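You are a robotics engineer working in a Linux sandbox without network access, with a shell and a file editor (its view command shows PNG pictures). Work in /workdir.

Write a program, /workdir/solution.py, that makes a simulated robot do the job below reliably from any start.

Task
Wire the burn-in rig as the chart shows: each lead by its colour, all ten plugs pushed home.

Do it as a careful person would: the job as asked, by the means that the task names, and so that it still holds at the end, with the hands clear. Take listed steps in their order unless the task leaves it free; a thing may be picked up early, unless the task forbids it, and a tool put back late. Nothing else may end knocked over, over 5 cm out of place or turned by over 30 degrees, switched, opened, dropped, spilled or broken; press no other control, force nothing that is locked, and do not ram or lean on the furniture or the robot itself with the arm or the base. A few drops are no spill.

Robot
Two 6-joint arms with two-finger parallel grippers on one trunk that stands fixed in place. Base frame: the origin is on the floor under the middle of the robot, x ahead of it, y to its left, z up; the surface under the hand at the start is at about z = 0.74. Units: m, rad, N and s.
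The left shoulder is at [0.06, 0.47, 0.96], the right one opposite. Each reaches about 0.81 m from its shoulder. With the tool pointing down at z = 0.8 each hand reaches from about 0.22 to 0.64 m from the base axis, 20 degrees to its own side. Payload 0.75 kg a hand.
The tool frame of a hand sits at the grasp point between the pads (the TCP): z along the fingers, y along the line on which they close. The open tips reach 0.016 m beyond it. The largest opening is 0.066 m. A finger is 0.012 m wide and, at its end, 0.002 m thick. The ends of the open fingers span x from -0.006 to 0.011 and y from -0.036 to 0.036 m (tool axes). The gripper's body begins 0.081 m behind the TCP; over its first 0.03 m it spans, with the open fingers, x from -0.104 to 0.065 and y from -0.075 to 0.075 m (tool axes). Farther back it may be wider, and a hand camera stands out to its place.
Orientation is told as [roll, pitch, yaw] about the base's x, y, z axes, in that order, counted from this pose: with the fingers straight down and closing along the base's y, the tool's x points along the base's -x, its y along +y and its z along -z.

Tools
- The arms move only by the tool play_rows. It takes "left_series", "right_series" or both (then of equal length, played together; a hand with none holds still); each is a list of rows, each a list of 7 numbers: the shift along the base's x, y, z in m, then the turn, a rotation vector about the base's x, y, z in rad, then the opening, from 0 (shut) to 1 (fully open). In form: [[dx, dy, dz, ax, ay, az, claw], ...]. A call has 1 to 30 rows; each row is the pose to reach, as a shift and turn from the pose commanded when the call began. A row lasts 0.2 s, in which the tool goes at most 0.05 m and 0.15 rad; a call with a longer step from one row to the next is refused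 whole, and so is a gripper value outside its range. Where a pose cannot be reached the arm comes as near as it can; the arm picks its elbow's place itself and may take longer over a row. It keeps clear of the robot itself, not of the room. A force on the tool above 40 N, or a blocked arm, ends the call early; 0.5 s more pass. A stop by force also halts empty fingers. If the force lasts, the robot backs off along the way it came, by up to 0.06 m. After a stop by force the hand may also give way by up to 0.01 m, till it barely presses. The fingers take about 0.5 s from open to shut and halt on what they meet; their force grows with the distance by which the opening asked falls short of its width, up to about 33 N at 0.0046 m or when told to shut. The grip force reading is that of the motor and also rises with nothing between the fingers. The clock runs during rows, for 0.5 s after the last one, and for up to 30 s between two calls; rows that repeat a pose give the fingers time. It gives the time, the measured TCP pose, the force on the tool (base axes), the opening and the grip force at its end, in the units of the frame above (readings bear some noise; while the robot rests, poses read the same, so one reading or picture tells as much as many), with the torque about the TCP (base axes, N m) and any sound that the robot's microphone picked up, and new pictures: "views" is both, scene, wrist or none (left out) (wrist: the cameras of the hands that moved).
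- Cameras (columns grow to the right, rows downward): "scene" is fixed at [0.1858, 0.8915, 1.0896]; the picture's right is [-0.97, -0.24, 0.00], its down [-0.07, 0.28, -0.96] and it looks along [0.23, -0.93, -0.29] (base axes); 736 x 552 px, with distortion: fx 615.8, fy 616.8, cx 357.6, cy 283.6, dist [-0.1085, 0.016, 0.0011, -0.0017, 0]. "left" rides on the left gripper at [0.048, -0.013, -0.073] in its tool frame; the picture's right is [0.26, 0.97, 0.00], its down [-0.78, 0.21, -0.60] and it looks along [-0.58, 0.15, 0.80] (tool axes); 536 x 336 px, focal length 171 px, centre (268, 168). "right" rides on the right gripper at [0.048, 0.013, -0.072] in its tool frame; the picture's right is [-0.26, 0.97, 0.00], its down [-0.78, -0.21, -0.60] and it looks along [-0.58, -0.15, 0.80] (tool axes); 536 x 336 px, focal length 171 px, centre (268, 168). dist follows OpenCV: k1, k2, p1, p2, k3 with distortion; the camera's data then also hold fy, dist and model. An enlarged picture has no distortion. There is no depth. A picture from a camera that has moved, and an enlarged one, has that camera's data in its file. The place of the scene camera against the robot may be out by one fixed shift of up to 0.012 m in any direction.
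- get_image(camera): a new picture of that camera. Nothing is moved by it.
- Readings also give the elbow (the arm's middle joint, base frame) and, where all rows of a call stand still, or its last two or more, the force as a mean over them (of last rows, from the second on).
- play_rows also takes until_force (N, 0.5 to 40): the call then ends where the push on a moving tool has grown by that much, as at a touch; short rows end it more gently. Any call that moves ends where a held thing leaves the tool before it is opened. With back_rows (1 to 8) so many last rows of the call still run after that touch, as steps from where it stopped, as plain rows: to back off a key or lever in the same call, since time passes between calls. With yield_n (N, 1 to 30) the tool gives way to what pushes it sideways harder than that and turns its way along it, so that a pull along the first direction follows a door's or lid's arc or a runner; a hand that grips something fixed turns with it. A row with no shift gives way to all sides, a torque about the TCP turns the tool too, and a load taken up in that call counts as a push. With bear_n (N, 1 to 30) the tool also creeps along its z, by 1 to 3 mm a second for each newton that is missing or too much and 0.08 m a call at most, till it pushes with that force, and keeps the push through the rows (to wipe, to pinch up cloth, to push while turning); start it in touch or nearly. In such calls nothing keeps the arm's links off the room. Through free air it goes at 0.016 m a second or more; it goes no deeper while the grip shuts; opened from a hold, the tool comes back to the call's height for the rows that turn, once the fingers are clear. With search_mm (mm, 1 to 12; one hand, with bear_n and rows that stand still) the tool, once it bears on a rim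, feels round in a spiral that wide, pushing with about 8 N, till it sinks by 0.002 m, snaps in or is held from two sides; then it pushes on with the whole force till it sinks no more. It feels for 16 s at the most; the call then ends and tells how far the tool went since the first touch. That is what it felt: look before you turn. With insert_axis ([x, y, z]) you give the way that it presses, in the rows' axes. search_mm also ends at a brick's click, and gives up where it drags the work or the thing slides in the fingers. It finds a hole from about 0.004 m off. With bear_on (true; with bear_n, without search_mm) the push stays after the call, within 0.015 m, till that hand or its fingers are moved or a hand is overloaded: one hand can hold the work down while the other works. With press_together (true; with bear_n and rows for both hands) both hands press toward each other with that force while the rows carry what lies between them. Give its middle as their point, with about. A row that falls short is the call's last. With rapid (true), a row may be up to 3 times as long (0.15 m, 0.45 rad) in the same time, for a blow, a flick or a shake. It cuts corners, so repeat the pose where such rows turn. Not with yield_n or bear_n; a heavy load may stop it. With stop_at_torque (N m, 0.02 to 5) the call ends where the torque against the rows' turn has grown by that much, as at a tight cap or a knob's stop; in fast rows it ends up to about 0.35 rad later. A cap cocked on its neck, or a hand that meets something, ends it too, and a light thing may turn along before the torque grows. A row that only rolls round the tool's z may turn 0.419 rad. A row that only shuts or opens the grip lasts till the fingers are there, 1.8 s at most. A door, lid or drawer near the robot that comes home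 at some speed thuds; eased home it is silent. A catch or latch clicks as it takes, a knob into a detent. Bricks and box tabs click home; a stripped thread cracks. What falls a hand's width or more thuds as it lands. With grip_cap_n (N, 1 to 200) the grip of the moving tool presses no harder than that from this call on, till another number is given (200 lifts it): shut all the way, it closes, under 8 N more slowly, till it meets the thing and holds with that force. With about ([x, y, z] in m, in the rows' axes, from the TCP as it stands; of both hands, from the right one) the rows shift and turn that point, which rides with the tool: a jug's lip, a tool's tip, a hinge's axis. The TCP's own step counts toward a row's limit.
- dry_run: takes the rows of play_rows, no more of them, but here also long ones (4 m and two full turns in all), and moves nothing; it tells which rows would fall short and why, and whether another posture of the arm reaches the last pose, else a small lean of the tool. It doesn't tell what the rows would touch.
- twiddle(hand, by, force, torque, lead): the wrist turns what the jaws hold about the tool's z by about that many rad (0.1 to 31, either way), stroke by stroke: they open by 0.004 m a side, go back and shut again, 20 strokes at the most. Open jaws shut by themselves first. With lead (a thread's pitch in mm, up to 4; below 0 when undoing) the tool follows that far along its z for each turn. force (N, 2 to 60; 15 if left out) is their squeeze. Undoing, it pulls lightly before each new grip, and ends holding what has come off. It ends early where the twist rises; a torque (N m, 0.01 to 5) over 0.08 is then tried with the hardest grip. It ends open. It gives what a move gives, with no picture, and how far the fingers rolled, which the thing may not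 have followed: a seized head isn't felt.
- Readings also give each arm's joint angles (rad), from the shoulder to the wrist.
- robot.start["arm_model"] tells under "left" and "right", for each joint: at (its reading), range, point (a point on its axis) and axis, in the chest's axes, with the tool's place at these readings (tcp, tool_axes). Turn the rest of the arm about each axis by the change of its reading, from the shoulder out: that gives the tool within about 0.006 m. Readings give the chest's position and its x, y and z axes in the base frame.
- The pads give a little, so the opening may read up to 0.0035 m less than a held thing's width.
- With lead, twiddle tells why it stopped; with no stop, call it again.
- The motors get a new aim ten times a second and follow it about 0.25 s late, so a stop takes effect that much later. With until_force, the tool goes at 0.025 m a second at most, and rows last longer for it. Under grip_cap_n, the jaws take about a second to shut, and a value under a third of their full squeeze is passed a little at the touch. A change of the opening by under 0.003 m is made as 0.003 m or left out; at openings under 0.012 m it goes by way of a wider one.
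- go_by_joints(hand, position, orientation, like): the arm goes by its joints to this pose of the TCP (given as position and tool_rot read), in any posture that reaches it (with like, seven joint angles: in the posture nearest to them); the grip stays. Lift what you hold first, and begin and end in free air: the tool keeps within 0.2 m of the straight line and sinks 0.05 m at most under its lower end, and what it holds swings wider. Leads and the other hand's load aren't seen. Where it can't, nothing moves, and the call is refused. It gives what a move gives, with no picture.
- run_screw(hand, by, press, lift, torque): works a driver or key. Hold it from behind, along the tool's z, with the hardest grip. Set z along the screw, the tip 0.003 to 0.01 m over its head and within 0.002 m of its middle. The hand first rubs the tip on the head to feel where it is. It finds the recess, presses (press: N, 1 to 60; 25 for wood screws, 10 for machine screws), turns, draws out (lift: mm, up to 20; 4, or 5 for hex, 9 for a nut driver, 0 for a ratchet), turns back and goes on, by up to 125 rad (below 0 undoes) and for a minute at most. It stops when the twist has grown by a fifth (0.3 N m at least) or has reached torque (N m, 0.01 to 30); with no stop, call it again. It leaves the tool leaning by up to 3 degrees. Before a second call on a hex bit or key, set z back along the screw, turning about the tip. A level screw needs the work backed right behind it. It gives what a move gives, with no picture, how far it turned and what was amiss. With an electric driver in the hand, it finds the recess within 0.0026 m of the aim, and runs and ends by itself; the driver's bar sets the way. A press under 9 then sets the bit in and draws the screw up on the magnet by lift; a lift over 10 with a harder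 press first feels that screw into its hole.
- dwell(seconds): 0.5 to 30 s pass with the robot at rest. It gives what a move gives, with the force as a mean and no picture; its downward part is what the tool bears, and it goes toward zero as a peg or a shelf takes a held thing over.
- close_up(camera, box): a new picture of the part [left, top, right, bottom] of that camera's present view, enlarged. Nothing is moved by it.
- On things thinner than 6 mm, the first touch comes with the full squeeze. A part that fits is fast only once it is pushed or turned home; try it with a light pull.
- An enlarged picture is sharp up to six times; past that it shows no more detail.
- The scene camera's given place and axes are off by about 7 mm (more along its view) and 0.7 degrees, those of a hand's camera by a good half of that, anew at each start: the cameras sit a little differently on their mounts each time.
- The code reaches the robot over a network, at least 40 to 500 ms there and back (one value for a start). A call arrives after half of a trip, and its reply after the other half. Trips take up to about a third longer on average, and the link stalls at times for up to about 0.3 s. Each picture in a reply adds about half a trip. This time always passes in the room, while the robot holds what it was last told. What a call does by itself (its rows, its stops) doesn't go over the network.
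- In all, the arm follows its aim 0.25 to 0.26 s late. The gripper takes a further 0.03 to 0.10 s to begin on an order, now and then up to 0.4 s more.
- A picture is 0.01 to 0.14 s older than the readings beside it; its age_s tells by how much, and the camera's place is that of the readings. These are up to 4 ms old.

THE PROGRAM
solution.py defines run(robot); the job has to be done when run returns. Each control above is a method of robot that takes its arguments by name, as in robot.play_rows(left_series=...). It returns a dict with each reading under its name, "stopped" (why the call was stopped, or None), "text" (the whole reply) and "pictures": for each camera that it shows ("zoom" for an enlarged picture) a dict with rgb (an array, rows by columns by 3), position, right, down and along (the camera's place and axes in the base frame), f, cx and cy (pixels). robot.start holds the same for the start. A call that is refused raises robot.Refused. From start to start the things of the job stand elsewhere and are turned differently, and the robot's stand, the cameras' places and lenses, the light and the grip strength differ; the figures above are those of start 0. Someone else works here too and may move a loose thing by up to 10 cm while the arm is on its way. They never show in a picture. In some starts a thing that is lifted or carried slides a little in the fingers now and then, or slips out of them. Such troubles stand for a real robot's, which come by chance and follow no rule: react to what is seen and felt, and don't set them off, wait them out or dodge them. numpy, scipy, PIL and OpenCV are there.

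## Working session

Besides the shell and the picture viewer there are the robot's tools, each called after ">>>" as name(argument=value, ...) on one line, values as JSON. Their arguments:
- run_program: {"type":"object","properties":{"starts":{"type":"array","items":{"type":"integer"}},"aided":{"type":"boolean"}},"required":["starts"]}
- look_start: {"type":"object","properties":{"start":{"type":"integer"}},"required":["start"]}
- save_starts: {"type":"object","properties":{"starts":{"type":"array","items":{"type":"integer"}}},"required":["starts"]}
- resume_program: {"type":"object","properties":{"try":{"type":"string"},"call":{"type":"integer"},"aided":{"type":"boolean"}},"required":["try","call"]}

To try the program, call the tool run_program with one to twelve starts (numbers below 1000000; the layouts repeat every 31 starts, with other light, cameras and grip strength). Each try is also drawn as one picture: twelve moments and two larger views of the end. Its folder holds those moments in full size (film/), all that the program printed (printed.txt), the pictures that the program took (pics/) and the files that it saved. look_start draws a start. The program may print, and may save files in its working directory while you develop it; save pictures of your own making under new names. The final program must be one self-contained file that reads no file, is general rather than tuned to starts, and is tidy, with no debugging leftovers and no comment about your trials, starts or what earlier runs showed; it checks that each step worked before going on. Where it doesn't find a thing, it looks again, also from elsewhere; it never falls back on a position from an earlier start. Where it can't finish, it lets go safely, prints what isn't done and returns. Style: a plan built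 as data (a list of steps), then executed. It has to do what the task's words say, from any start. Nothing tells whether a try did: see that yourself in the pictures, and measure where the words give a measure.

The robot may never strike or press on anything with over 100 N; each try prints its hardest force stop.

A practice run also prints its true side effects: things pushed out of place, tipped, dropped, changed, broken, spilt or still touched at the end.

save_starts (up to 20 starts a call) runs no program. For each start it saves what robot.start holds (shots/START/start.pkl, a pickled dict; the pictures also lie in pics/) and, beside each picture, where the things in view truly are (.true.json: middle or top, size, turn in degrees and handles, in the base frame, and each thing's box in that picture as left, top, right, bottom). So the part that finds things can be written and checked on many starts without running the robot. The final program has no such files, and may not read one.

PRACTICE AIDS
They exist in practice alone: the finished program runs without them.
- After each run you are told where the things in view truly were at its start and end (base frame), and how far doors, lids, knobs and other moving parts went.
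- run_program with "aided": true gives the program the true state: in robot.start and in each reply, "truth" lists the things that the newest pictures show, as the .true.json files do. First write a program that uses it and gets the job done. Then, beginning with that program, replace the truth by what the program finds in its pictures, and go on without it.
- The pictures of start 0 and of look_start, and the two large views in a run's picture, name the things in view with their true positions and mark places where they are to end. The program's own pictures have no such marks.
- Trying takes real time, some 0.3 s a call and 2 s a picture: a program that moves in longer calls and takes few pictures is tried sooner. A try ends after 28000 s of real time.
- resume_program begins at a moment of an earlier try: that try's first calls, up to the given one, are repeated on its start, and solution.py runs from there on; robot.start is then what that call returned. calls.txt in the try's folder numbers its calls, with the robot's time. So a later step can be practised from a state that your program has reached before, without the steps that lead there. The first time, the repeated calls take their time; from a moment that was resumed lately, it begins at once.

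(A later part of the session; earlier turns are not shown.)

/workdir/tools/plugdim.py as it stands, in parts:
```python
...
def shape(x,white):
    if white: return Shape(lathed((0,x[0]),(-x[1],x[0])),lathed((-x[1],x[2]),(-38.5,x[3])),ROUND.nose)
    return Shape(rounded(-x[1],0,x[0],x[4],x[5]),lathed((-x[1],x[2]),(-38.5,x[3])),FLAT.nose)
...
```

>>> run_program(starts=[5000,5001,5002,5003,5004,5005,5006,5007,5008,5009,5010,5011])

```text
start 5000: the program ran to its end; ended at 1189 s after 668 calls; force stops 0; side effects: none; picture: runs/056_start5000/film.png
truly, at the start (base frame, m): red lead middle [0.376, 0.158, 0.743]; red plug middle [0.341, 0.427, 0.746], turned 8.0 degrees; red plug middle [0.416, -0.11, 0.746], turned -175.0 degrees; yellow lead middle [0.437, -0.045, 0.743]; yellow plug middle [0.443, 0.186, 0.746], turned -1.0 degrees; yellow plug middle [0.431, -0.277, 0.746], turned 179.0 degrees; green lead middle [0.242, -0.002, 0.743]; green plug middle [0.242, 0.269, 0.746], turned 0.0 degrees; green plug middle [0.242, -0.274, 0.746], turned -180.0 degrees; blue lead middle [0.404, -0.021, 0.743]; blue plug middle [0.435, 0.248, 0.746], turned -8.0 degrees; blue plug middle [0.364, -0.289, 0.746], turned 175.0 degrees; white lead middle [0.377, -0.052, 0.742]; white plug middle [0.337, 0.301, 0.746], turned 7.0 degrees; white plug middle [0.421, -0.403, 0.746], turned -175.0 degrees
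truly, at the end (base frame, m): red lead middle [0.32, 0.149, 0.751]; red plug middle [0.443, 0.285, 0.77], turned -90.0 degrees; red plug middle [0.443, 0.0, 0.769], turned -89.0 degrees; yellow lead middle [0.362, 0.06, 0.758]; yellow plug middle [0.443, 0.174, 0.77], turned -88.0 degrees; yellow plug middle [0.443, 0.084, 0.77], turned -89.0 degrees; green lead middle [0.305, -0.097, 0.752]; green plug middle [0.443, -0.042, 0.77], turned -91.0 degrees; green plug middle [0.443, -0.175, 0.77], turned -90.0 degrees; blue lead middle [0.373, -0.073, 0.754]; blue plug middle [0.443, 0.041, 0.77], turned -89.0 degrees; blue plug middle [0.443, -0.284, 0.77], turned -92.0 degrees; white lead middle [0.372, 0.103, 0.749]; white plug middle [0.443, 0.385, 0.77], turned 90.0 degrees; white plug middle [0.443, -0.084, 0.77], turned -91.0 degrees
10 of 10 plugs are home.

start 5001: the program ran to its end; ended at 1064 s after 601 calls; force stops 0; side effects: none; picture: runs/056_start5001/film.png
truly, at the start (base frame, m): red lead middle [0.289, 0.155, 0.743]; red plug middle [0.279, 0.427, 0.746], turned 2.0 degrees; red plug middle [0.299, -0.116, 0.746], turned -178.0 degrees; yellow lead middle [0.428, 0.088, 0.744]; yellow plug middle [0.421, 0.319, 0.746], turned 4.0 degrees; yellow plug middle [0.445, -0.143, 0.746], turned -175.0 degrees; green lead middle [0.235, 0.046, 0.743]; green plug middle [0.248, 0.317, 0.746], turned -3.0 degrees; green plug middle [0.221, -0.225, 0.746], turned 177.0 degrees; blue lead middle [0.432, -0.124, 0.743]; blue plug middle [0.447, 0.144, 0.746], turned 5.0 degrees; blue plug middle [0.414, -0.393, 0.746], turned 176.0 degrees; white lead middle [0.362, 0.004, 0.742]; white plug middle [0.349, 0.36, 0.746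], turned 2.0 degrees; white plug middle [0.375, -0.353, 0.746], turned -178.0 degrees
truly, at the end (base frame, m): red lead middle [0.319, 0.183, 0.752]; red plug middle [0.443, 0.335, 0.77], turned -90.0 degrees; red plug middle [0.443, 0.05, 0.77], turned -89.0 degrees; yellow lead middle [0.325, 0.188, 0.755]; yellow plug middle [0.443, 0.225, 0.77], turned -90.0 degrees; yellow plug middle [0.443, 0.134, 0.77], turned -89.0 degrees; green lead middle [0.304, -0.052, 0.752]; green plug middle [0.443, 0.008, 0.77], turned -91.0 degrees; green plug middle [0.443, -0.125, 0.77], turned -89.0 degrees; blue lead middle [0.343, -0.04, 0.752]; blue plug middle [0.443, 0.092, 0.77], turned -91.0 degrees; blue plug middle [0.443, -0.234, 0.77], turned -92.0 degrees; white lead middle [0.362, 0.141, 0.749]; white plug middle [0.444, 0.435, 0.77], turned -89.0 degrees; white plug middle [0.443, -0.034, 0.77], turned -90.0 degrees
10 of 10 plugs are home.

start 5002: the program ran to its end; ended at 960 s after 569 calls; force stops 0; side effects: none; picture: runs/056_start5002/film.png
truly, at the start (base frame, m): red lead middle [0.362, 0.012, 0.743]; red plug middle [0.381, 0.283, 0.746], turned -8.0 degrees; red plug middle [0.357, -0.259, 0.746], turned 179.0 degrees; yellow lead middle [0.473, -0.001, 0.743]; yellow plug middle [0.483, 0.23, 0.746], turned -3.0 degrees; yellow plug middle [0.476, -0.232, 0.746], turned -174.0 degrees; green lead middle [0.297, -0.138, 0.743]; green plug middle [0.281, 0.133, 0.746], turned 3.0 degrees; green plug middle [0.313, -0.409, 0.746], turned -177.0 degrees; blue lead middle [0.452, -0.216, 0.743]; blue plug middle [0.408, 0.051, 0.746], turned 8.0 degrees; blue plug middle [0.488, -0.486, 0.746], turned -172.0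 degrees; white lead middle [0.38, 0.017, 0.742]; white plug middle [0.345, 0.37, 0.746], turned 8.0 degrees; white plug middle [0.441, -0.329, 0.746], turned -156.0 degrees
truly, at the end (base frame, m): red lead middle [0.372, 0.075, 0.753]; red plug middle [0.493, 0.234, 0.769], turned -88.0 degrees; red plug middle [0.493, -0.05, 0.77], turned -89.0 degrees; yellow lead middle [0.395, 0.034, 0.756]; yellow plug middle [0.493, 0.125, 0.769], turned -90.0 degrees; yellow plug middle [0.493, 0.034, 0.77], turned -88.0 degrees; green lead middle [0.353, -0.161, 0.752]; green plug middle [0.492, -0.092, 0.77], turned -89.0 degrees; green plug middle [0.493, -0.225, 0.77], turned -89.0 degrees; blue lead middle [0.383, -0.182, 0.75]; blue plug middle [0.493, -0.008, 0.77], turned -91.0 degrees; blue plug middle [0.493, -0.335, 0.77], turned -89.0 degrees; white lead middle [0.364, 0.121, 0.75]; white plug middle [0.493, 0.335, 0.77], turned -90.0 degrees; white plug middle [0.494, -0.134, 0.77], turned -91.0 degrees
10 of 10 plugs are home.

start 5003: the program ran to its end; ended at 1178 s after 760 calls; force stops 0; side effects: none; picture: runs/056_start5003/film.png
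truly, at the start (base frame, m): red lead middle [0.406, 0.106, 0.743]; red plug middle [0.373, 0.376, 0.746], turned 6.0 degrees; red plug middle [0.444, -0.163, 0.746], turned -172.0 degrees; yellow lead middle [0.417, 0.001, 0.744]; yellow plug middle [0.429, 0.232, 0.746], turned 5.0 degrees; yellow plug middle [0.395, -0.229, 0.746], turned 176.0 degrees; green lead middle [0.245, -0.076, 0.743]; green plug middle [0.25, 0.196, 0.746], turned -1.0 degrees; green plug middle [0.24, -0.347, 0.746], turned 179.0 degrees; blue lead middle [0.431, -0.183, 0.743]; blue plug middle [0.447, 0.088, 0.746], turned -3.0 degrees; blue plug middle [0.418, -0.454, 0.746], turned 177.0 degrees; white lead middle [0.317, 0.062, 0.742]; white plug middle [0.294, 0.418, 0.746], turned 4.0 degrees; white plug middle [0.34, -0.294, 0.746], turned -176.0 degrees
truly, at the end (base frame, m): red lead middle [0.32, 0.105, 0.753]; red plug middle [0.443, 0.235, 0.77], turned -91.0 degrees; red plug middle [0.443, -0.05, 0.77], turned -90.0 degrees; yellow lead middle [0.326, 0.079, 0.755]; yellow plug middle [0.443, 0.126, 0.77], turned -91.0 degrees; yellow plug middle [0.443, 0.034, 0.77], turned -88.0 degrees; green lead middle [0.305, -0.145, 0.752]; green plug middle [0.443, -0.091, 0.77], turned -91.0 degrees; green plug middle [0.443, -0.225, 0.77], turned -90.0 degrees; blue lead middle [0.394, -0.161, 0.75]; blue plug middle [0.443, -0.007, 0.77], turned -93.0 degrees; blue plug middle [0.443, -0.335, 0.77], turned -89.0 degrees; white lead middle [0.308, 0.102, 0.748]; white plug middle [0.443, 0.335, 0.77], turned -90.0 degrees; white plug middle [0.444, -0.134, 0.769], turned -90.0 degrees
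10 of 10 plugs are home.

start 5004: the program ran to its end; ended at 1208 s after 663 calls; force stops 0; side effects: none; picture: runs/056_start5004/film.png
truly, at the start (base frame, m): red lead middle [0.301, 0.073, 0.743]; red plug middle [0.315, 0.344, 0.746], turned -3.0 degrees; red plug middle [0.286, -0.198, 0.746], turned 177.0 degrees; yellow lead middle [0.383, -0.026, 0.744]; yellow plug middle [0.402, 0.204, 0.746], turned -3.0 degrees; yellow plug middle [0.336, -0.251, 0.746], turned 158.0 degrees; green lead middle [0.239, -0.066, 0.743]; green plug middle [0.25, 0.205, 0.746], turned -2.0 degrees; blue lead middle [0.412, -0.137, 0.743]; blue plug middle [0.43, 0.131, 0.746], turned 6.0 degrees; blue plug middle [0.38, -0.406, 0.746], turned 176.0 degrees; white lead middle [0.402, -0.048, 0.743]; white plug middle [0.36, 0.306, 0.746], turned 7.0 degrees; white plug middle [0.452, -0.401, 0.746], turned -173.0 degrees
truly, at the end (base frame, m): red lead middle [0.318, 0.089, 0.752]; red plug middle [0.443, 0.235, 0.77], turned -89.0 degrees; red plug middle [0.443, -0.05, 0.77], turned -90.0 degrees; yellow lead middle [0.324, 0.082, 0.755]; yellow plug middle [0.443, 0.125, 0.77], turned -92.0 degrees; yellow plug middle [0.443, 0.034, 0.77], turned -89.0 degrees; green lead middle [0.304, -0.152, 0.752]; green plug middle [0.443, -0.092, 0.77], turned -90.0 degrees; green plug middle [0.443, -0.225, 0.77], turned -90.0 degrees; blue lead middle [0.408, -0.156, 0.749]; blue plug middle [0.443, -0.007, 0.77], turned -92.0 degrees; blue plug middle [0.443, -0.335, 0.77], turned -89.0 degrees; white lead middle [0.401, 0.052, 0.75]; white plug middle [0.444, 0.335, 0.77], turned 88.0 degrees; white plug middle [0.444, -0.134,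 0.77], turned -90.0 degrees
10 of 10 plugs are home.

start 5005: the program ran to its end; ended at 1049 s after 654 calls; force stops 0; side effects: none; picture: runs/056_start5005/film.png
truly, at the start (base frame, m): red lead middle [0.32, 0.01, 0.743]; red plug middle [0.261, 0.271, 0.746], turned 5.0 degrees; red plug middle [0.36, -0.254, 0.746], turned 173.0 degrees; yellow lead middle [0.487, -0.006, 0.743]; yellow plug middle [0.497, 0.226, 0.746], turned -2.0 degrees; yellow plug middle [0.476, -0.237, 0.746], turned 177.0 degrees; green lead middle [0.312, -0.103, 0.743]; green plug middle [0.296, 0.163, 0.746], turned 17.0 degrees; green plug middle [0.352, -0.366, 0.746], turned -154.0 degrees; blue lead middle [0.454, -0.202, 0.743]; blue plug middle [0.461, 0.069, 0.746], turned -2.0 degrees; blue plug middle [0.447, -0.474, 0.746], turned 178.0 degrees; white lead middle [0.393, -0.095, 0.742]; white plug middle [0.411, 0.261, 0.746], turned -3.0 degrees; white plug middle [0.375, -0.451, 0.746], turned 177.0 degrees
truly, at the end (base frame, m): red lead middle [0.37, 0.083, 0.752]; red plug middle [0.493, 0.235, 0.77], turned -90.0 degrees; red plug middle [0.493, -0.05, 0.77], turned -89.0 degrees; yellow lead middle [0.387, 0.058, 0.755]; yellow plug middle [0.493, 0.125, 0.77], turned -90.0 degrees; yellow plug middle [0.493, 0.033, 0.77], turned -88.0 degrees; green lead middle [0.354, -0.157, 0.752]; green plug middle [0.493, -0.092, 0.77], turned -90.0 degrees; green plug middle [0.493, -0.225, 0.77], turned -90.0 degrees; blue lead middle [0.391, -0.145, 0.752]; blue plug middle [0.493, -0.007, 0.769], turned -92.0 degrees; blue plug middle [0.493, -0.335, 0.77], turned -91.0 degrees; white lead middle [0.391, 0.052, 0.75];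 white plug middle [0.494, 0.335, 0.77], turned -89.0 degrees; white plug middle [0.494, -0.134, 0.77], turned -89.0 degrees
10 of 10 plugs are home.

start 5006: the program ran to its end; ended at 1114 s after 595 calls; force stops 0; side effects: none; picture: runs/056_start5006/film.png
truly, at the start (base frame, m): red lead middle [0.311, 0.057, 0.743]; red plug middle [0.331, 0.328, 0.746], turned -4.0 degrees; red plug middle [0.29, -0.214, 0.746], turned 176.0 degrees; yellow lead middle [0.415, 0.067, 0.744]; yellow plug middle [0.407, 0.297, 0.746], turned -2.0 degrees; yellow plug middle [0.393, -0.16, 0.748], turned 165.0 degrees; green lead middle [0.241, -0.083, 0.743]; green plug middle [0.24, 0.189, 0.746], turned 0.0 degrees; green plug middle [0.241, -0.354, 0.746], turned -180.0 degrees; blue lead middle [0.401, -0.058, 0.743]; blue plug middle [0.442, 0.206, 0.746], turned 5.0 degrees; blue plug middle [0.352, -0.324, 0.746], turned 171.0 degrees; white lead middle [0.397, -0.094, 0.743]; white plug middle [0.347, 0.259, 0.746], turned 7.0 degrees; white plug middle [0.449, -0.447, 0.746], turned -169.0 degrees
truly, at the end (base frame, m): red lead middle [0.319, 0.086, 0.752]; red plug middle [0.443, 0.235, 0.77], turned -89.0 degrees; red plug middle [0.443, -0.051, 0.77], turned -88.0 degrees; yellow lead middle [0.328, 0.09, 0.757]; yellow plug middle [0.443, 0.125, 0.77], turned -92.0 degrees; yellow plug middle [0.443, 0.034, 0.77], turned -90.0 degrees; green lead middle [0.304, -0.156, 0.752]; green plug middle [0.443, -0.092, 0.77], turned -90.0 degrees; green plug middle [0.443, -0.225, 0.77], turned -90.0 degrees; blue lead middle [0.402, -0.128, 0.749]; blue plug middle [0.443, -0.008, 0.77], turned -89.0 degrees; blue plug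 middle [0.443, -0.335, 0.77], turned -91.0 degrees; white lead middle [0.34, 0.065, 0.752]; white plug middle [0.444, 0.335, 0.77], turned 91.0 degrees; white plug middle [0.444, -0.134, 0.77], turned -89.0 degrees
10 of 10 plugs are home.

start 5007: the program ran to its end; ended at 1028 s after 672 calls; force stops 0; side effects: none; picture: runs/056_start5007/film.png
truly, at the start (base frame, m): red lead middle [0.257, 0.023, 0.743]; red plug middle [0.28, 0.294, 0.746], turned -5.0 degrees; red plug middle [0.235, -0.247, 0.746], turned 175.0 degrees; yellow lead middle [0.419, 0.078, 0.743]; yellow plug middle [0.439, 0.306, 0.746], turned -14.0 degrees; yellow plug middle [0.418, -0.153, 0.746], turned 179.0 degrees; green lead middle [0.213, -0.049, 0.743]; green plug middle [0.203, 0.223, 0.746], turned 2.0 degrees; green plug middle [0.223, -0.32, 0.746], turned -178.0 degrees; blue lead middle [0.404, -0.105, 0.743]; blue plug middle [0.445, 0.162, 0.746], turned -3.0 degrees; blue plug middle [0.364, -0.373, 0.746], turned 173.0 degrees; white lead middle [0.344, -0.107, 0.742]; white plug middle [0.339, 0.249, 0.746], turned 1.0 degrees; white plug middle [0.349, -0.464, 0.746], turned -177.0 degrees
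truly, at the end (base frame, m): red lead middle [0.318, 0.094, 0.753]; red plug middle [0.443, 0.235, 0.77], turned -90.0 degrees; red plug middle [0.443, -0.05, 0.77], turned -90.0 degrees; yellow lead middle [0.333, 0.054, 0.754]; yellow plug middle [0.443, 0.125, 0.77], turned -90.0 degrees; green lead middle [0.304, -0.156, 0.753]; green plug middle [0.443, -0.092, 0.77], turned -89.0 degrees; green plug middle [0.443, -0.225, 0.77], turned -89.0 degrees; blue lead middle [0.328, -0.159, 0.752]; blue plug middle [0.442, -0.334, 0.769], turned -91.0 degrees; white lead middle [0.323, 0.066, 0.75]; white plug middle [0.444, 0.335, 0.77], turned -90.0 degrees; white plug middle [0.443, -0.134, 0.769], turned -90.0 degrees
10 of 10 plugs are home.

start 5008: the program ran to its end; ended at 1133 s after 661 calls; force stops 0; side effects: none; picture: runs/056_start5008/film.png
truly, at the start (base frame, m): red lead middle [0.321, -0.071, 0.743]; red plug middle [0.347, 0.199, 0.746], turned -6.0 degrees; red plug middle [0.294, -0.342, 0.746], turned 174.0 degrees; yellow lead middle [0.396, 0.01, 0.743]; yellow plug middle [0.386, 0.242, 0.746], turned 3.0 degrees; yellow plug middle [0.419, -0.22, 0.748], turned -170.0 degrees; green lead middle [0.216, -0.079, 0.743]; green plug middle [0.216, 0.193, 0.746], turned 0.0 degrees; green plug middle [0.215, -0.35, 0.746], turned 180.0 degrees; blue lead middle [0.412, -0.186, 0.743]; blue plug middle [0.419, 0.085, 0.746], turned -2.0 degrees; blue plug middle [0.404, -0.458, 0.746], turned 178.0 degrees; white lead middle [0.439, -0.169, 0.742]; white plug middle [0.44, 0.188, 0.746], turned 0.0 degrees; white plug middle [0.437, -0.526, 0.746], turned 180.0 degrees
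truly, at the end (base frame, m): red lead middle [0.318, 0.034, 0.751]; red plug middle [0.443, 0.185, 0.77], turned -89.0 degrees; red plug middle [0.443, -0.1, 0.77], turned -89.0 degrees; yellow lead middle [0.324, 0.024, 0.756]; yellow plug middle [0.442, 0.076, 0.77], turned -92.0 degrees; green lead middle [0.304, -0.202, 0.752]; green plug middle [0.443, -0.142, 0.77], turned -90.0 degrees; green plug middle [0.443, -0.275, 0.77], turned -90.0 degrees; blue lead middle [0.348, -0.195, 0.751]; blue plug middle [0.443, -0.057, 0.77], turned -92.0 degrees; blue plug middle [0.443, -0.385, 0.77], turned -90.0 degrees; white lead middle [0.375, 0.001, 0.751]; white plug middle [0.443, 0.285, 0.77], turned 88.0 degrees; white plug middle [0.444, -0.184, 0.77], turned -90.0 degrees
10 of 10 plugs are home.

start 5009: the program ran to its end; ended at 1113 s after 578 calls; force stops 0; side effects: none; picture: runs/056_start5009/film.png
truly, at the start (base frame, m): red lead middle [0.324, 0.119, 0.743]; red plug middle [0.304, 0.389, 0.746], turned 4.0 degrees; red plug middle [0.345, -0.152, 0.746], turned -176.0 degrees; yellow lead middle [0.46, 0.142, 0.743]; yellow plug middle [0.469, 0.374, 0.746], turned -2.0 degrees; yellow plug middle [0.45, -0.089, 0.746], turned 178.0 degrees; green lead middle [0.271, 0.053, 0.743]; green plug middle [0.287, 0.324, 0.746], turned -3.0 degrees; green plug middle [0.255, -0.218, 0.746], turned 177.0 degrees; blue lead middle [0.42, 0.053, 0.743]; blue plug middle [0.428, 0.325, 0.746], turned -5.0 degrees; blue plug middle [0.424, -0.218, 0.746], turned -178.0 degrees; white lead middle [0.389, 0.115, 0.742]; white plug middle [0.412, 0.471, 0.746], turned -4.0 degrees; white plug middle [0.367, -0.241, 0.746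], turned 176.0 degrees
truly, at the end (base frame, m): red lead middle [0.371, 0.228, 0.757]; red plug middle [0.493, 0.385, 0.77], turned -90.0 degrees; red plug middle [0.493, 0.1, 0.77], turned -90.0 degrees; yellow lead middle [0.373, 0.221, 0.755]; yellow plug middle [0.493, 0.275, 0.77], turned -91.0 degrees; yellow plug middle [0.493, 0.184, 0.77], turned -90.0 degrees; green lead middle [0.354, -0.002, 0.753]; green plug middle [0.493, 0.058, 0.77], turned -91.0 degrees; green plug middle [0.493, -0.075, 0.77], turned -90.0 degrees; blue lead middle [0.377, -0.016, 0.752]; blue plug middle [0.493, 0.142, 0.77], turned -91.0 degrees; blue plug middle [0.493, -0.185, 0.77], turned -91.0 degrees; white lead middle [0.357, 0.235, 0.749]; white plug middle [0.493, 0.485, 0.77], turned -90.0 degrees; white plug middle [0.494, 0.016, 0.77], turned -90.0 degrees
10 of 10 plugs are home.

start 5010: the program ran to its end; ended at 1098 s after 700 calls; force stops 0; side effects: none; picture: runs/056_start5010/film.png
truly, at the start (base frame, m): red lead middle [0.276, 0.072, 0.743]; red plug middle [0.262, 0.343, 0.746], turned 3.0 degrees; red plug middle [0.29, -0.199, 0.746], turned -177.0 degrees; yellow lead middle [0.419, 0.037, 0.744]; yellow plug middle [0.425, 0.264, 0.746], turned -5.0 degrees; yellow plug middle [0.371, -0.183, 0.746], turned 166.0 degrees; green lead middle [0.217, 0.075, 0.743]; green plug middle [0.221, 0.347, 0.746], turned -1.0 degrees; green plug middle [0.214, -0.196, 0.746], turned 179.0 degrees; blue lead middle [0.352, -0.095, 0.744]; blue plug middle [0.433, 0.158, 0.748], turned -29.0 degrees; blue plug middle [0.313, -0.361, 0.746], turned 168.0 degrees; white lead middle [0.384, 0.032, 0.742]; white plug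 middle [0.347, 0.385, 0.746], turned 7.0 degrees; white plug middle [0.429, -0.32, 0.746], turned -176.0 degrees
truly, at the end (base frame, m): red lead middle [0.317, 0.186, 0.752]; red plug middle [0.443, 0.05, 0.77], turned -89.0 degrees; yellow lead middle [0.335, 0.149, 0.753]; yellow plug middle [0.443, 0.225, 0.77], turned -90.0 degrees; yellow plug middle [0.443, 0.134, 0.77], turned -89.0 degrees; green lead middle [0.306, -0.043, 0.752]; green plug middle [0.443, 0.008, 0.77], turned -91.0 degrees; green plug middle [0.443, -0.125, 0.77], turned -89.0 degrees; blue lead middle [0.326, -0.064, 0.751]; blue plug middle [0.443, 0.092, 0.769], turned -90.0 degrees; blue plug middle [0.443, -0.234, 0.77], turned -93.0 degrees; white lead middle [0.382, 0.154, 0.749]; white plug middle [0.443, -0.034, 0.771], turned -89.0 degrees
10 of 10 plugs are home.

start 5011: the program ran to its end; ended at 1168 s after 724 calls; force stops 0; side effects: none; picture: runs/056_start5011/film.png
truly, at the start (base frame, m): red lead middle [0.251, -0.062, 0.743]; red plug middle [0.301, 0.205, 0.746], turned -10.0 degrees; red plug middle [0.202, -0.329, 0.746], turned 170.0 degrees; yellow lead middle [0.421, -0.069, 0.743]; yellow plug middle [0.425, 0.163, 0.746], turned -1.0 degrees; yellow plug middle [0.417, -0.3, 0.746], turned 179.0 degrees; green lead middle [0.381, -0.262, 0.745]; green plug middle [0.381, 0.008, 0.752], turned 7.0 degrees; green plug middle [0.355, -0.532, 0.746], turned 173.0 degrees; blue lead middle [0.384, -0.162, 0.743]; blue plug middle [0.357, 0.108, 0.746], turned 7.0 degrees; blue plug middle [0.401, -0.433, 0.746], turned -175.0 degrees; white lead middle [0.354, -0.103, 0.742]; white plug middle [0.391, 0.237, 0.746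], turned 16.0 degrees; white plug middle [0.314, -0.449, 0.746], turned 174.0 degrees
truly, at the end (base frame, m): red lead middle [0.319, 0.03, 0.753]; red plug middle [0.443, 0.185, 0.77], turned -90.0 degrees; red plug middle [0.443, -0.101, 0.77], turned -87.0 degrees; yellow lead middle [0.4, -0.003, 0.785]; yellow plug middle [0.443, 0.076, 0.77], turned 89.0 degrees; yellow plug middle [0.443, -0.017, 0.77], turned -87.0 degrees; green lead middle [0.348, -0.144, 0.752]; green plug middle [0.443, -0.141, 0.77], turned -92.0 degrees; green plug middle [0.443, -0.275, 0.77], turned -90.0 degrees; blue lead middle [0.33, -0.212, 0.752]; blue plug middle [0.443, -0.058, 0.77], turned -91.0 degrees; blue plug middle [0.443, -0.385, 0.77], turned -90.0 degrees; white lead middle [0.306, 0.041, 0.75]; white plug middle [0.443, 0.285, 0.77], turned -91.0 degrees; white plug middle [0.443, -0.184, 0.77], turned -90.0 degrees
10 of 10 plugs are home.
```

```bash
cd /workdir && ls runs/056_start5007 runs/056_start5007/film; ls runs/056_start5007/pics | tail -24; ls runs/056_start5007/pics | wc -l; tail -25 runs/056_start5007/calls.txt | cut -c1-150
```

```text
runs/056_start5007:
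calls.txt
film
film.png
pics
printed.txt
solution.py

runs/056_start5007/film:
00_0s.png
01_35s.png
02_72s.png
03_123s.png
04_178s.png
05_251s.png
06_325s.png
07_450s.png
08_627s.png
09_776s.png
10_911s.png
11_1028s.png
681_right.json
681_right.png
682_zoom.json
682_zoom.png
705_zoom.json
705_zoom.png
707_zoom.json
707_zoom.png
709_zoom.json
709_zoom.png
711_zoom.json
711_zoom.png
713_zoom.json
713_zoom.png
715_zoom.json
715_zoom.png
719_zoom.json
719_zoom.png
721_zoom.json
721_zoom.png
723_zoom.json
723_zoom.png
725_zoom.json
725_zoom.png
228
648 994.5 s play_rows
649 997.9 s play_rows
650 1000.3 s play_rows
651 1000.3 s close_up
652 1002.5 s play_rows
653 1002.5 s close_up
654 1004.7 s play_rows
655 1004.8 s close_up
656 1006.9 s play_rows
657 1007.0 s close_up
658 1008.7 s play_rows
659 1008.7 s close_up
660 1010.5 s play_rows
661 1010.5 s close_up
662 1014.2 s play_rows
663 1017.8 s play_rows
664 1017.9 s close_up
665 1019.8 s play_rows
666 1019.9 s close_up
667 1022.0 s play_rows
668 1022.1 s close_up
669 1024.2 s play_rows
670 1024.3 s close_up
671 1025.8 s play_rows
672 1028.0 s play_rows
```

```bash
cd /workdir && cat > tools/ends.py <<'EOF'
import sys,glob,cv2,numpy as np
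rows=[]
for r in sys.argv[1:]:
    f=sorted(glob.glob(f'runs/{r}/pics/*_zoom.png'),key=lambda p:int(p.split('/')[-1].split('_')[0]))[-10:]
    ims=[cv2.imread(p) for p in f]; h,w=ims[0].shape[:2]
    ims=[cv2.resize(i[:,w//2-int(h*.42):w//2+int(h*.42)],(150,178),interpolation=cv2.INTER_AREA) for i in ims]
    row=np.hstack(ims); cv2.putText(row,r.split('start')[1],(2,14),0,0.5,(255,0,255),2); rows.append(row)
cv2.imwrite('v/t.png',np.vstack(rows))
EOF
python tools/ends.py 056_start5007 056_start5008 056_start5010 056_start5011
```

```text
(no output)
```

View /workdir/v/t.png

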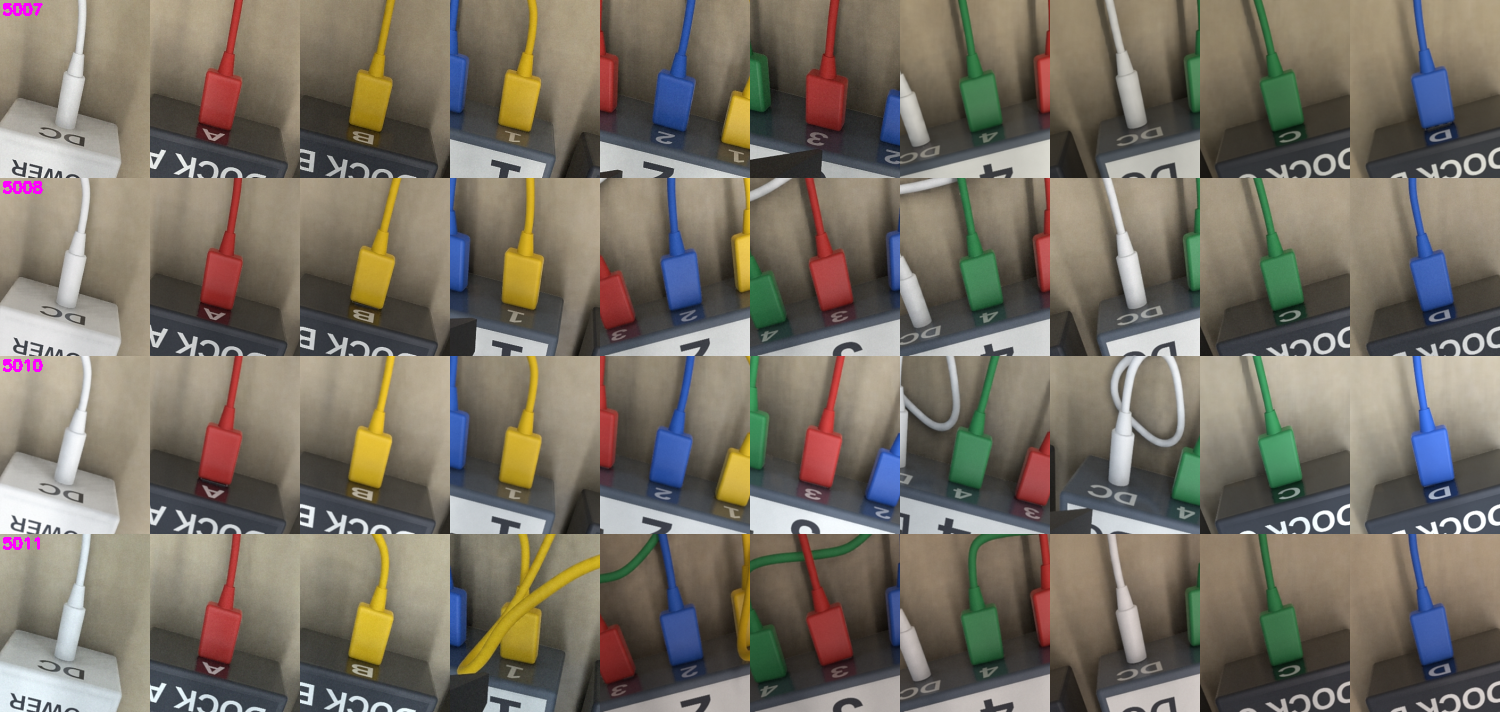

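>>> run_program(starts=[5012,5013,5014,5015,5016,5017,5018,5019,5020])

```text
start 5012: the program ran to its end; ended at 1624 s after 794 calls; force stops 0; side effects: none; picture: runs/057_start5012/film.png
truly, at the start (base frame, m): red lead middle [0.268, 0.068, 0.743]; red plug middle [0.322, 0.334, 0.746], turned -12.0 degrees; red plug middle [0.215, -0.198, 0.746], turned 169.0 degrees; yellow lead middle [0.414, 0.029, 0.743]; yellow plug middle [0.419, 0.26, 0.746], turned -1.0 degrees; yellow plug middle [0.409, -0.202, 0.746], turned 179.0 degrees; green lead middle [0.252, -0.032, 0.743]; green plug middle [0.266, 0.202, 0.746], turned -42.0 degrees; green plug middle [0.231, -0.267, 0.746], turned 141.0 degrees; blue lead middle [0.386, -0.195, 0.743]; blue plug middle [0.348, 0.074, 0.748], turned 6.0 degrees; blue plug middle [0.42, -0.464, 0.746], turned -174.0 degrees; white lead middle [0.343, -0.049, 0.742]; white plug middle [0.375, 0.306, 0.746], turned -5.0 degrees; white plug middle [0.311, -0.404, 0.746], turned 175.0 degrees
truly, at the end (base frame, m): red lead middle [0.318, 0.103, 0.753]; red plug middle [0.443, 0.235, 0.77], turned -90.0 degrees; red plug middle [0.443, -0.05, 0.77], turned -90.0 degrees; yellow lead middle [0.332, 0.052, 0.754]; yellow plug middle [0.443, 0.125, 0.77], turned -90.0 degrees; yellow plug middle [0.443, 0.034, 0.77], turned -88.0 degrees; green lead middle [0.305, -0.147, 0.753]; green plug middle [0.443, -0.092, 0.77], turned -90.0 degrees; green plug middle [0.443, -0.225, 0.77], turned -89.0 degrees; blue lead middle [0.329, -0.157, 0.751]; blue plug middle [0.443, -0.007, 0.77], turned -91.0 degrees; blue plug middle [0.443, -0.335, 0.77], turned -91.0 degrees; white lead middle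 [0.32, 0.068, 0.75]; white plug middle [0.443, 0.335, 0.77], turned -89.0 degrees; white plug middle [0.444, -0.134, 0.77], turned -89.0 degrees
10 of 10 plugs are home.

start 5013: the program ran to its end; ended at 2631 s after 1176 calls; force stops 0; side effects: none; picture: runs/057_start5013/film.png
truly, at the start (base frame, m): red lead middle [0.38, 0.044, 0.743]; red plug middle [0.421, 0.312, 0.746], turned -6.0 degrees; red plug middle [0.328, -0.223, 0.746], turned 166.0 degrees; yellow lead middle [0.478, 0.06, 0.743]; yellow plug middle [0.496, 0.291, 0.746], turned -4.0 degrees; yellow plug middle [0.465, -0.17, 0.746], turned 176.0 degrees; green lead middle [0.395, -0.038, 0.743]; green plug middle [0.467, 0.222, 0.746], turned -14.0 degrees; green plug middle [0.334, -0.302, 0.746], turned 164.0 degrees; blue lead middle [0.427, -0.183, 0.744]; blue plug middle [0.493, 0.076, 0.746], turned -15.0 degrees; blue plug middle [0.395, -0.449, 0.746], turned -177.0 degrees; white lead middle [0.414, 0.041, 0.743]; white plug middle [0.352, 0.392, 0.746], turned 10.0 degrees; white plug middle [0.468, -0.312, 0.746], turned -173.0 degrees
truly, at the end (base frame, m): red lead middle [0.372, 0.09, 0.751]; red plug middle [0.493, 0.235, 0.77], turned -89.0 degrees; red plug middle [0.493, -0.05, 0.77], turned -88.0 degrees; yellow plug middle [0.493, 0.125, 0.77], turned -89.0 degrees; yellow plug middle [0.493, 0.034, 0.77], turned -88.0 degrees; green lead middle [0.403, -0.147, 0.752]; green plug middle [0.493, -0.092, 0.77], turned -90.0 degrees; green plug middle [0.493, -0.226, 0.77], turned 93.0 degrees; blue lead middle [0.397, -0.186, 0.753]; blue plug middle [0.493, -0.009, 0.771], turned -88.0 degrees; blue plug middle [0.493,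 -0.334, 0.77], turned -92.0 degrees; white lead middle [0.362, 0.077, 0.748]; white plug middle [0.493, 0.335, 0.77], turned -89.0 degrees; white plug middle [0.494, -0.134, 0.77], turned -89.0 degrees
10 of 10 plugs are home.

start 5014: the program ran to its end; ended at 1226 s after 728 calls; force stops 0; side effects: none; picture: runs/057_start5014/film.png
truly, at the start (base frame, m): red lead middle [0.294, 0.079, 0.743]; red plug middle [0.334, 0.346, 0.746], turned -10.0 degrees; red plug middle [0.254, -0.189, 0.746], turned 171.0 degrees; yellow lead middle [0.463, 0.137, 0.743]; yellow plug middle [0.475, 0.368, 0.746], turned -2.0 degrees; yellow plug middle [0.456, -0.094, 0.746], turned 178.0 degrees; green lead middle [0.3, -0.036, 0.743]; green plug middle [0.34, 0.23, 0.746], turned 1.0 degrees; green plug middle [0.255, -0.304, 0.746], turned 173.0 degrees; blue lead middle [0.435, -0.09, 0.743]; blue plug middle [0.474, 0.179, 0.748], turned -8.0 degrees; blue plug middle [0.398, -0.359, 0.746], turned 172.0 degrees; white lead middle [0.491, 0.147, 0.742]; white plug middle [0.502, 0.503, 0.746], turned -4.0 degrees; white plug middle [0.46, -0.204, 0.746], turned 165.0 degrees
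truly, at the end (base frame, m): red lead middle [0.367, 0.19, 0.754]; red plug middle [0.493, 0.335, 0.77], turned -90.0 degrees; red plug middle [0.493, 0.05, 0.77], turned -90.0 degrees; yellow lead middle [0.389, 0.157, 0.755]; yellow plug middle [0.493, 0.225, 0.77], turned -91.0 degrees; yellow plug middle [0.493, 0.134, 0.77], turned -89.0 degrees; green lead middle [0.356, -0.043, 0.752]; green plug middle [0.493, 0.008, 0.77], turned -90.0 degrees; green plug middle [0.493, -0.125, 0.77], turned -89.0 degrees; blue lead middle [0.376, -0.064, 0.751]; blue plug middle [0.493, 0.092, 0.77], turned -90.0 degrees; blue plug middle [0.493, -0.235, 0.77], turned -91.0 degrees; white lead middle [0.365, 0.214, 0.749]; white plug middle [0.494, 0.435, 0.77], turned -91.0 degrees; white plug middle [0.493, -0.034, 0.77], turned -90.0 degrees
10 of 10 plugs are home.

start 5015: the program ran to its end; ended at 1276 s after 730 calls; force stops 0; side effects: none; picture: runs/057_start5015/film.png
truly, at the start (base frame, m): red lead middle [0.282, 0.09, 0.743]; red plug middle [0.317, 0.359, 0.746], turned -7.0 degrees; red plug middle [0.268, -0.179, 0.746], turned -175.0 degrees; yellow lead middle [0.428, 0.049, 0.743]; yellow plug middle [0.434, 0.28, 0.746], turned -1.0 degrees; yellow plug middle [0.426, -0.183, 0.748], turned -180.0 degrees; green lead middle [0.222, 0.012, 0.743]; green plug middle [0.204, 0.283, 0.746], turned 4.0 degrees; green plug middle [0.244, -0.259, 0.746], turned -172.0 degrees; blue lead middle [0.391, -0.176, 0.743]; blue plug middle [0.358, 0.093, 0.746], turned 8.0 degrees; blue plug middle [0.43, -0.445, 0.746], turned -168.0 degrees; white lead middle [0.401, -0.076, 0.743]; white plug middle [0.348, 0.276,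 0.746], turned 10.0 degrees; white plug middle [0.443, -0.43, 0.746], turned -164.0 degrees
truly, at the end (base frame, m): red lead middle [0.317, 0.093, 0.753]; red plug middle [0.443, 0.235, 0.77], turned -90.0 degrees; red plug middle [0.443, -0.05, 0.77], turned -90.0 degrees; yellow lead middle [0.326, 0.068, 0.755]; yellow plug middle [0.443, 0.126, 0.769], turned -94.0 degrees; yellow plug middle [0.443, 0.033, 0.77], turned -87.0 degrees; green lead middle [0.306, -0.141, 0.753]; green plug middle [0.443, -0.092, 0.77], turned -91.0 degrees; green plug middle [0.443, -0.225, 0.77], turned -90.0 degrees; blue lead middle [0.323, -0.166, 0.752]; blue plug middle [0.443, -0.008, 0.769], turned -90.0 degrees; blue plug middle [0.442, -0.333, 0.77], turned -95.0 degrees; white lead middle [0.348, 0.054, 0.755]; white plug middle [0.444, 0.335, 0.77], turned 91.0 degrees; white plug middle [0.443, -0.134, 0.77], turned -91.0 degrees
10 of 10 plugs are home.

start 5016: the program ran to its end; ended at 1086 s after 681 calls; force stops 0; side effects: none; picture: runs/057_start5016/film.png
truly, at the start (base frame, m): red lead middle [0.277, 0.011, 0.743]; red plug middle [0.242, 0.279, 0.746], turned 9.0 degrees; red plug middle [0.273, -0.259, 0.746], turned 172.0 degrees; yellow lead middle [0.434, 0.156, 0.743]; yellow plug middle [0.433, 0.387, 0.746], turned 0.0 degrees; yellow plug middle [0.434, -0.076, 0.746], turned -180.0 degrees; green lead middle [0.279, -0.108, 0.743]; green plug middle [0.236, 0.159, 0.746], turned 10.0 degrees; green plug middle [0.308, -0.378, 0.749], turned -177.0 degrees; blue lead middle [0.367, -0.082, 0.743]; blue plug middle [0.355, 0.186, 0.746], turned 0.0 degrees; blue plug middle [0.386, -0.35, 0.746],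 turned -179.0 degrees; white lead middle [0.367, -0.099, 0.743]; white plug middle [0.444, 0.249, 0.746], turned -10.0 degrees; white plug middle [0.304, -0.448, 0.746], turned 168.0 degrees
truly, at the end (base frame, m): red lead middle [0.318, 0.14, 0.752]; red plug middle [0.443, 0.285, 0.77], turned -90.0 degrees; red plug middle [0.443, 0.0, 0.769], turned -90.0 degrees; yellow lead middle [0.389, 0.18, 0.756]; yellow plug middle [0.443, 0.175, 0.77], turned -91.0 degrees; yellow plug middle [0.443, 0.084, 0.77], turned -91.0 degrees; green lead middle [0.312, -0.08, 0.753]; green plug middle [0.443, -0.043, 0.771], turned -89.0 degrees; green plug middle [0.443, -0.174, 0.77], turned -94.0 degrees; blue lead middle [0.327, -0.115, 0.751]; blue plug middle [0.443, 0.042, 0.77], turned -90.0 degrees; blue plug middle [0.443, -0.285, 0.77], turned -90.0 degrees; white lead middle [0.388, 0.081, 0.753]; white plug middle [0.443, 0.384, 0.77], turned 93.0 degrees; white plug middle [0.444, -0.084, 0.77], turned -91.0 degrees
10 of 10 plugs are home.

start 5017: the program ran to its end; ended at 1467 s after 787 calls; force stops 0; side effects: none; picture: runs/057_start5017/film.png
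truly, at the start (base frame, m): red lead middle [0.225, 0.025, 0.743]; red plug middle [0.199, 0.295, 0.746], turned 5.0 degrees; red plug middle [0.251, -0.246, 0.746], turned -175.0 degrees; yellow lead middle [0.379, 0.048, 0.743]; yellow plug middle [0.388, 0.279, 0.746], turned -2.0 degrees; yellow plug middle [0.369, -0.184, 0.746], turned 178.0 degrees; blue lead middle [0.307, -0.073, 0.743]; blue plug middle [0.297, 0.199, 0.746], turned 2.0 degrees; blue plug middle [0.317, -0.344, 0.746], turned -178.0 degrees; white lead middle [0.328, 0.005, 0.742]; white plug middle [0.295, 0.36, 0.746], turned 5.0 degrees; white plug middle [0.36, -0.35, 0.746], turned -175.0 degrees; wiring chart middle [0.762, 0.043, 0.873], turned -94.0 degrees
truly, at the end (base frame, m): red lead middle [0.269, 0.083, 0.751]; red plug middle [0.393, 0.235, 0.77], turned -90.0 degrees; red plug middle [0.393, -0.05, 0.77], turned -91.0 degrees; yellow lead middle [0.28, 0.058, 0.752]; yellow plug middle [0.393, 0.125, 0.77], turned -90.0 degrees; yellow plug middle [0.393, 0.034, 0.77], turned -89.0 degrees; green lead middle [0.272, -0.182, 0.754]; green plug middle [0.393, -0.092, 0.77], turned -89.0 degrees; green plug middle [0.393, -0.225, 0.77], turned -89.0 degrees; blue lead middle [0.281, -0.154, 0.751]; blue plug middle [0.393, -0.007, 0.77], turned -92.0 degrees; blue plug middle [0.392, -0.334, 0.769], turned -92.0 degrees; white lead middle [0.279, 0.07, 0.75]; white plug middle [0.394, 0.335, 0.77], turned -90.0 degrees; white plug middle [0.394, -0.134, 0.77], turned -89.0 degrees
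10 of 10 plugs are home.

start 5018: the program ran to its end; ended at 1120 s after 635 calls; force stops 0; side effects: none; picture: runs/057_start5018/film.png
truly, at the start (base frame, m): red lead middle [0.398, 0.118, 0.744]; red plug middle [0.357, 0.386, 0.746], turned 8.0 degrees; red plug middle [0.438, -0.15, 0.75], turned -175.0 degrees; yellow lead middle [0.395, 0.008, 0.744]; yellow plug middle [0.397, 0.239, 0.746], turned 3.0 degrees; yellow plug middle [0.392, -0.224, 0.746], turned 180.0 degrees; green lead middle [0.293, -0.181, 0.743]; green plug middle [0.267, 0.089, 0.746], turned 5.0 degrees; green plug middle [0.319, -0.452, 0.746], turned -175.0 degrees; blue lead middle [0.443, -0.161, 0.743]; blue plug middle [0.448, 0.11, 0.746], turned -1.0 degrees; blue plug middle [0.437, -0.433, 0.746], turned 179.0 degrees; white lead middle [0.416, -0.165, 0.742]; white plug middle [0.435, 0.19, 0.746], turned 1.0 degrees; white plug middle [0.395, -0.521, 0.746], turned 177.0 degrees
truly, at the end (base frame, m): red lead middle [0.323, 0.104, 0.752]; red plug middle [0.443, 0.235, 0.77], turned -90.0 degrees; red plug middle [0.443, -0.05, 0.77], turned -90.0 degrees; yellow lead middle [0.35, 0.033, 0.759]; yellow plug middle [0.443, 0.125, 0.77], turned -89.0 degrees; yellow plug middle [0.443, 0.033, 0.77], turned -89.0 degrees; green lead middle [0.304, -0.156, 0.753]; green plug middle [0.443, -0.092, 0.77], turned -91.0 degrees; green plug middle [0.443, -0.225, 0.77], turned -90.0 degrees; blue lead middle [0.351, -0.135, 0.753]; blue plug middle [0.443, -0.007, 0.769], turned -92.0 degrees; blue plug middle [0.443, -0.334, 0.77], turned -92.0 degrees; white lead middle [0.367, 0.061, 0.752]; white plug middle [0.444, 0.335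, 0.77], turned 91.0 degrees; white plug middle [0.444, -0.133, 0.77], turned -92.0 degrees
10 of 10 plugs are home.

start 5019: the program ran to its end; ended at 1550 s after 746 calls; force stops 0; side effects: none; picture: runs/057_start5019/film.png
truly, at the start (base frame, m): red lead middle [0.267, 0.094, 0.743]; red plug middle [0.238, 0.364, 0.746], turned 6.0 degrees; red plug middle [0.297, -0.176, 0.746], turned -174.0 degrees; yellow lead middle [0.41, 0.059, 0.744]; yellow plug middle [0.391, 0.286, 0.746], turned -7.0 degrees; yellow plug middle [0.431, -0.169, 0.746], turned 178.0 degrees; green lead middle [0.273, -0.177, 0.743]; green plug middle [0.224, 0.09, 0.746], turned 10.0 degrees; green plug middle [0.322, -0.444, 0.746], turned -170.0 degrees; blue lead middle [0.388, -0.086, 0.743]; blue plug middle [0.419, 0.182, 0.746], turned -2.0 degrees; blue plug middle [0.366, -0.355, 0.746], turned 175.0 degrees; white lead middle [0.389, 0.008, 0.743]; white plug middle [0.352, 0.362, 0.746], turned 7.0 degrees; white plug middle [0.432, -0.345, 0.746], turned -173.0 degrees
truly, at the end (base frame, m): red lead middle [0.325, 0.121, 0.752]; red plug middle [0.443, 0.285, 0.77], turned -90.0 degrees; red plug middle [0.442, -0.001, 0.769], turned -88.0 degrees; yellow lead middle [0.379, 0.172, 0.763]; yellow plug middle [0.443, 0.175, 0.77], turned -89.0 degrees; yellow plug middle [0.442, 0.083, 0.769], turned -88.0 degrees; green lead middle [0.31, -0.085, 0.751]; green plug middle [0.443, -0.042, 0.769], turned -90.0 degrees; green plug middle [0.443, -0.175, 0.77], turned -90.0 degrees; blue lead middle [0.41, -0.069, 0.758]; blue plug middle [0.443, 0.042, 0.77], turned -89.0 degrees; blue plug middle [0.443, -0.285, 0.77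], turned -91.0 degrees; white lead middle [0.34, 0.126, 0.757]; white plug middle [0.443, 0.385, 0.77], turned -90.0 degrees; white plug middle [0.443, -0.084, 0.77], turned -90.0 degrees
10 of 10 plugs are home.

start 5020: the program ran to its end; ended at 1111 s after 629 calls; force stops 0; side effects: none; picture: runs/057_start5020/film.png
truly, at the start (base frame, m): red lead middle [0.286, 0.086, 0.743]; red plug middle [0.26, 0.355, 0.746], turned 15.0 degrees; red plug middle [0.301, -0.184, 0.746], turned -172.0 degrees; yellow lead middle [0.448, 0.026, 0.743]; yellow plug middle [0.448, 0.257, 0.746], turned 0.0 degrees; yellow plug middle [0.446, -0.206, 0.746], turned -180.0 degrees; green lead middle [0.274, -0.085, 0.743]; green plug middle [0.253, 0.185, 0.746], turned 6.0 degrees; green plug middle [0.292, -0.356, 0.746], turned -176.0 degrees; blue lead middle [0.36, -0.041, 0.743]; blue plug middle [0.348, 0.23, 0.746], turned 3.0 degrees; blue plug middle [0.372, -0.312, 0.746], turned -177.0 degrees; white lead middle [0.383, 0.072, 0.742]; white plug middle [0.35, 0.427, 0.746], turned 5.0 degrees; white plug middle [0.415, -0.283, 0.746], turned -175.0 degrees
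truly, at the end (base frame, m): red lead middle [0.318, 0.135, 0.754]; red plug middle [0.443, 0.285, 0.77], turned -89.0 degrees; red plug middle [0.442, -0.001, 0.77], turned -88.0 degrees; yellow lead middle [0.325, 0.119, 0.755]; yellow plug middle [0.443, 0.175, 0.77], turned -90.0 degrees; yellow plug middle [0.443, 0.084, 0.77], turned -89.0 degrees; green lead middle [0.304, -0.108, 0.753]; green plug middle [0.443, -0.042, 0.77], turned -90.0 degrees; green plug middle [0.443, -0.175, 0.77], turned -90.0 degrees; blue lead middle [0.327, -0.112, 0.752]; blue plug middle [0.443, 0.042, 0.77], turned -90.0 degrees; blue plug middle [0.443, -0.285, 0.77], turned -90.0 degrees; white lead middle [0.317, 0.128, 0.749]; white plug middle [0.442, 0.385, 0.77], turned -90.0 degrees; white plug middle [0.443, -0.084, 0.769], turned -89.0 degrees
10 of 10 plugs are home.
```

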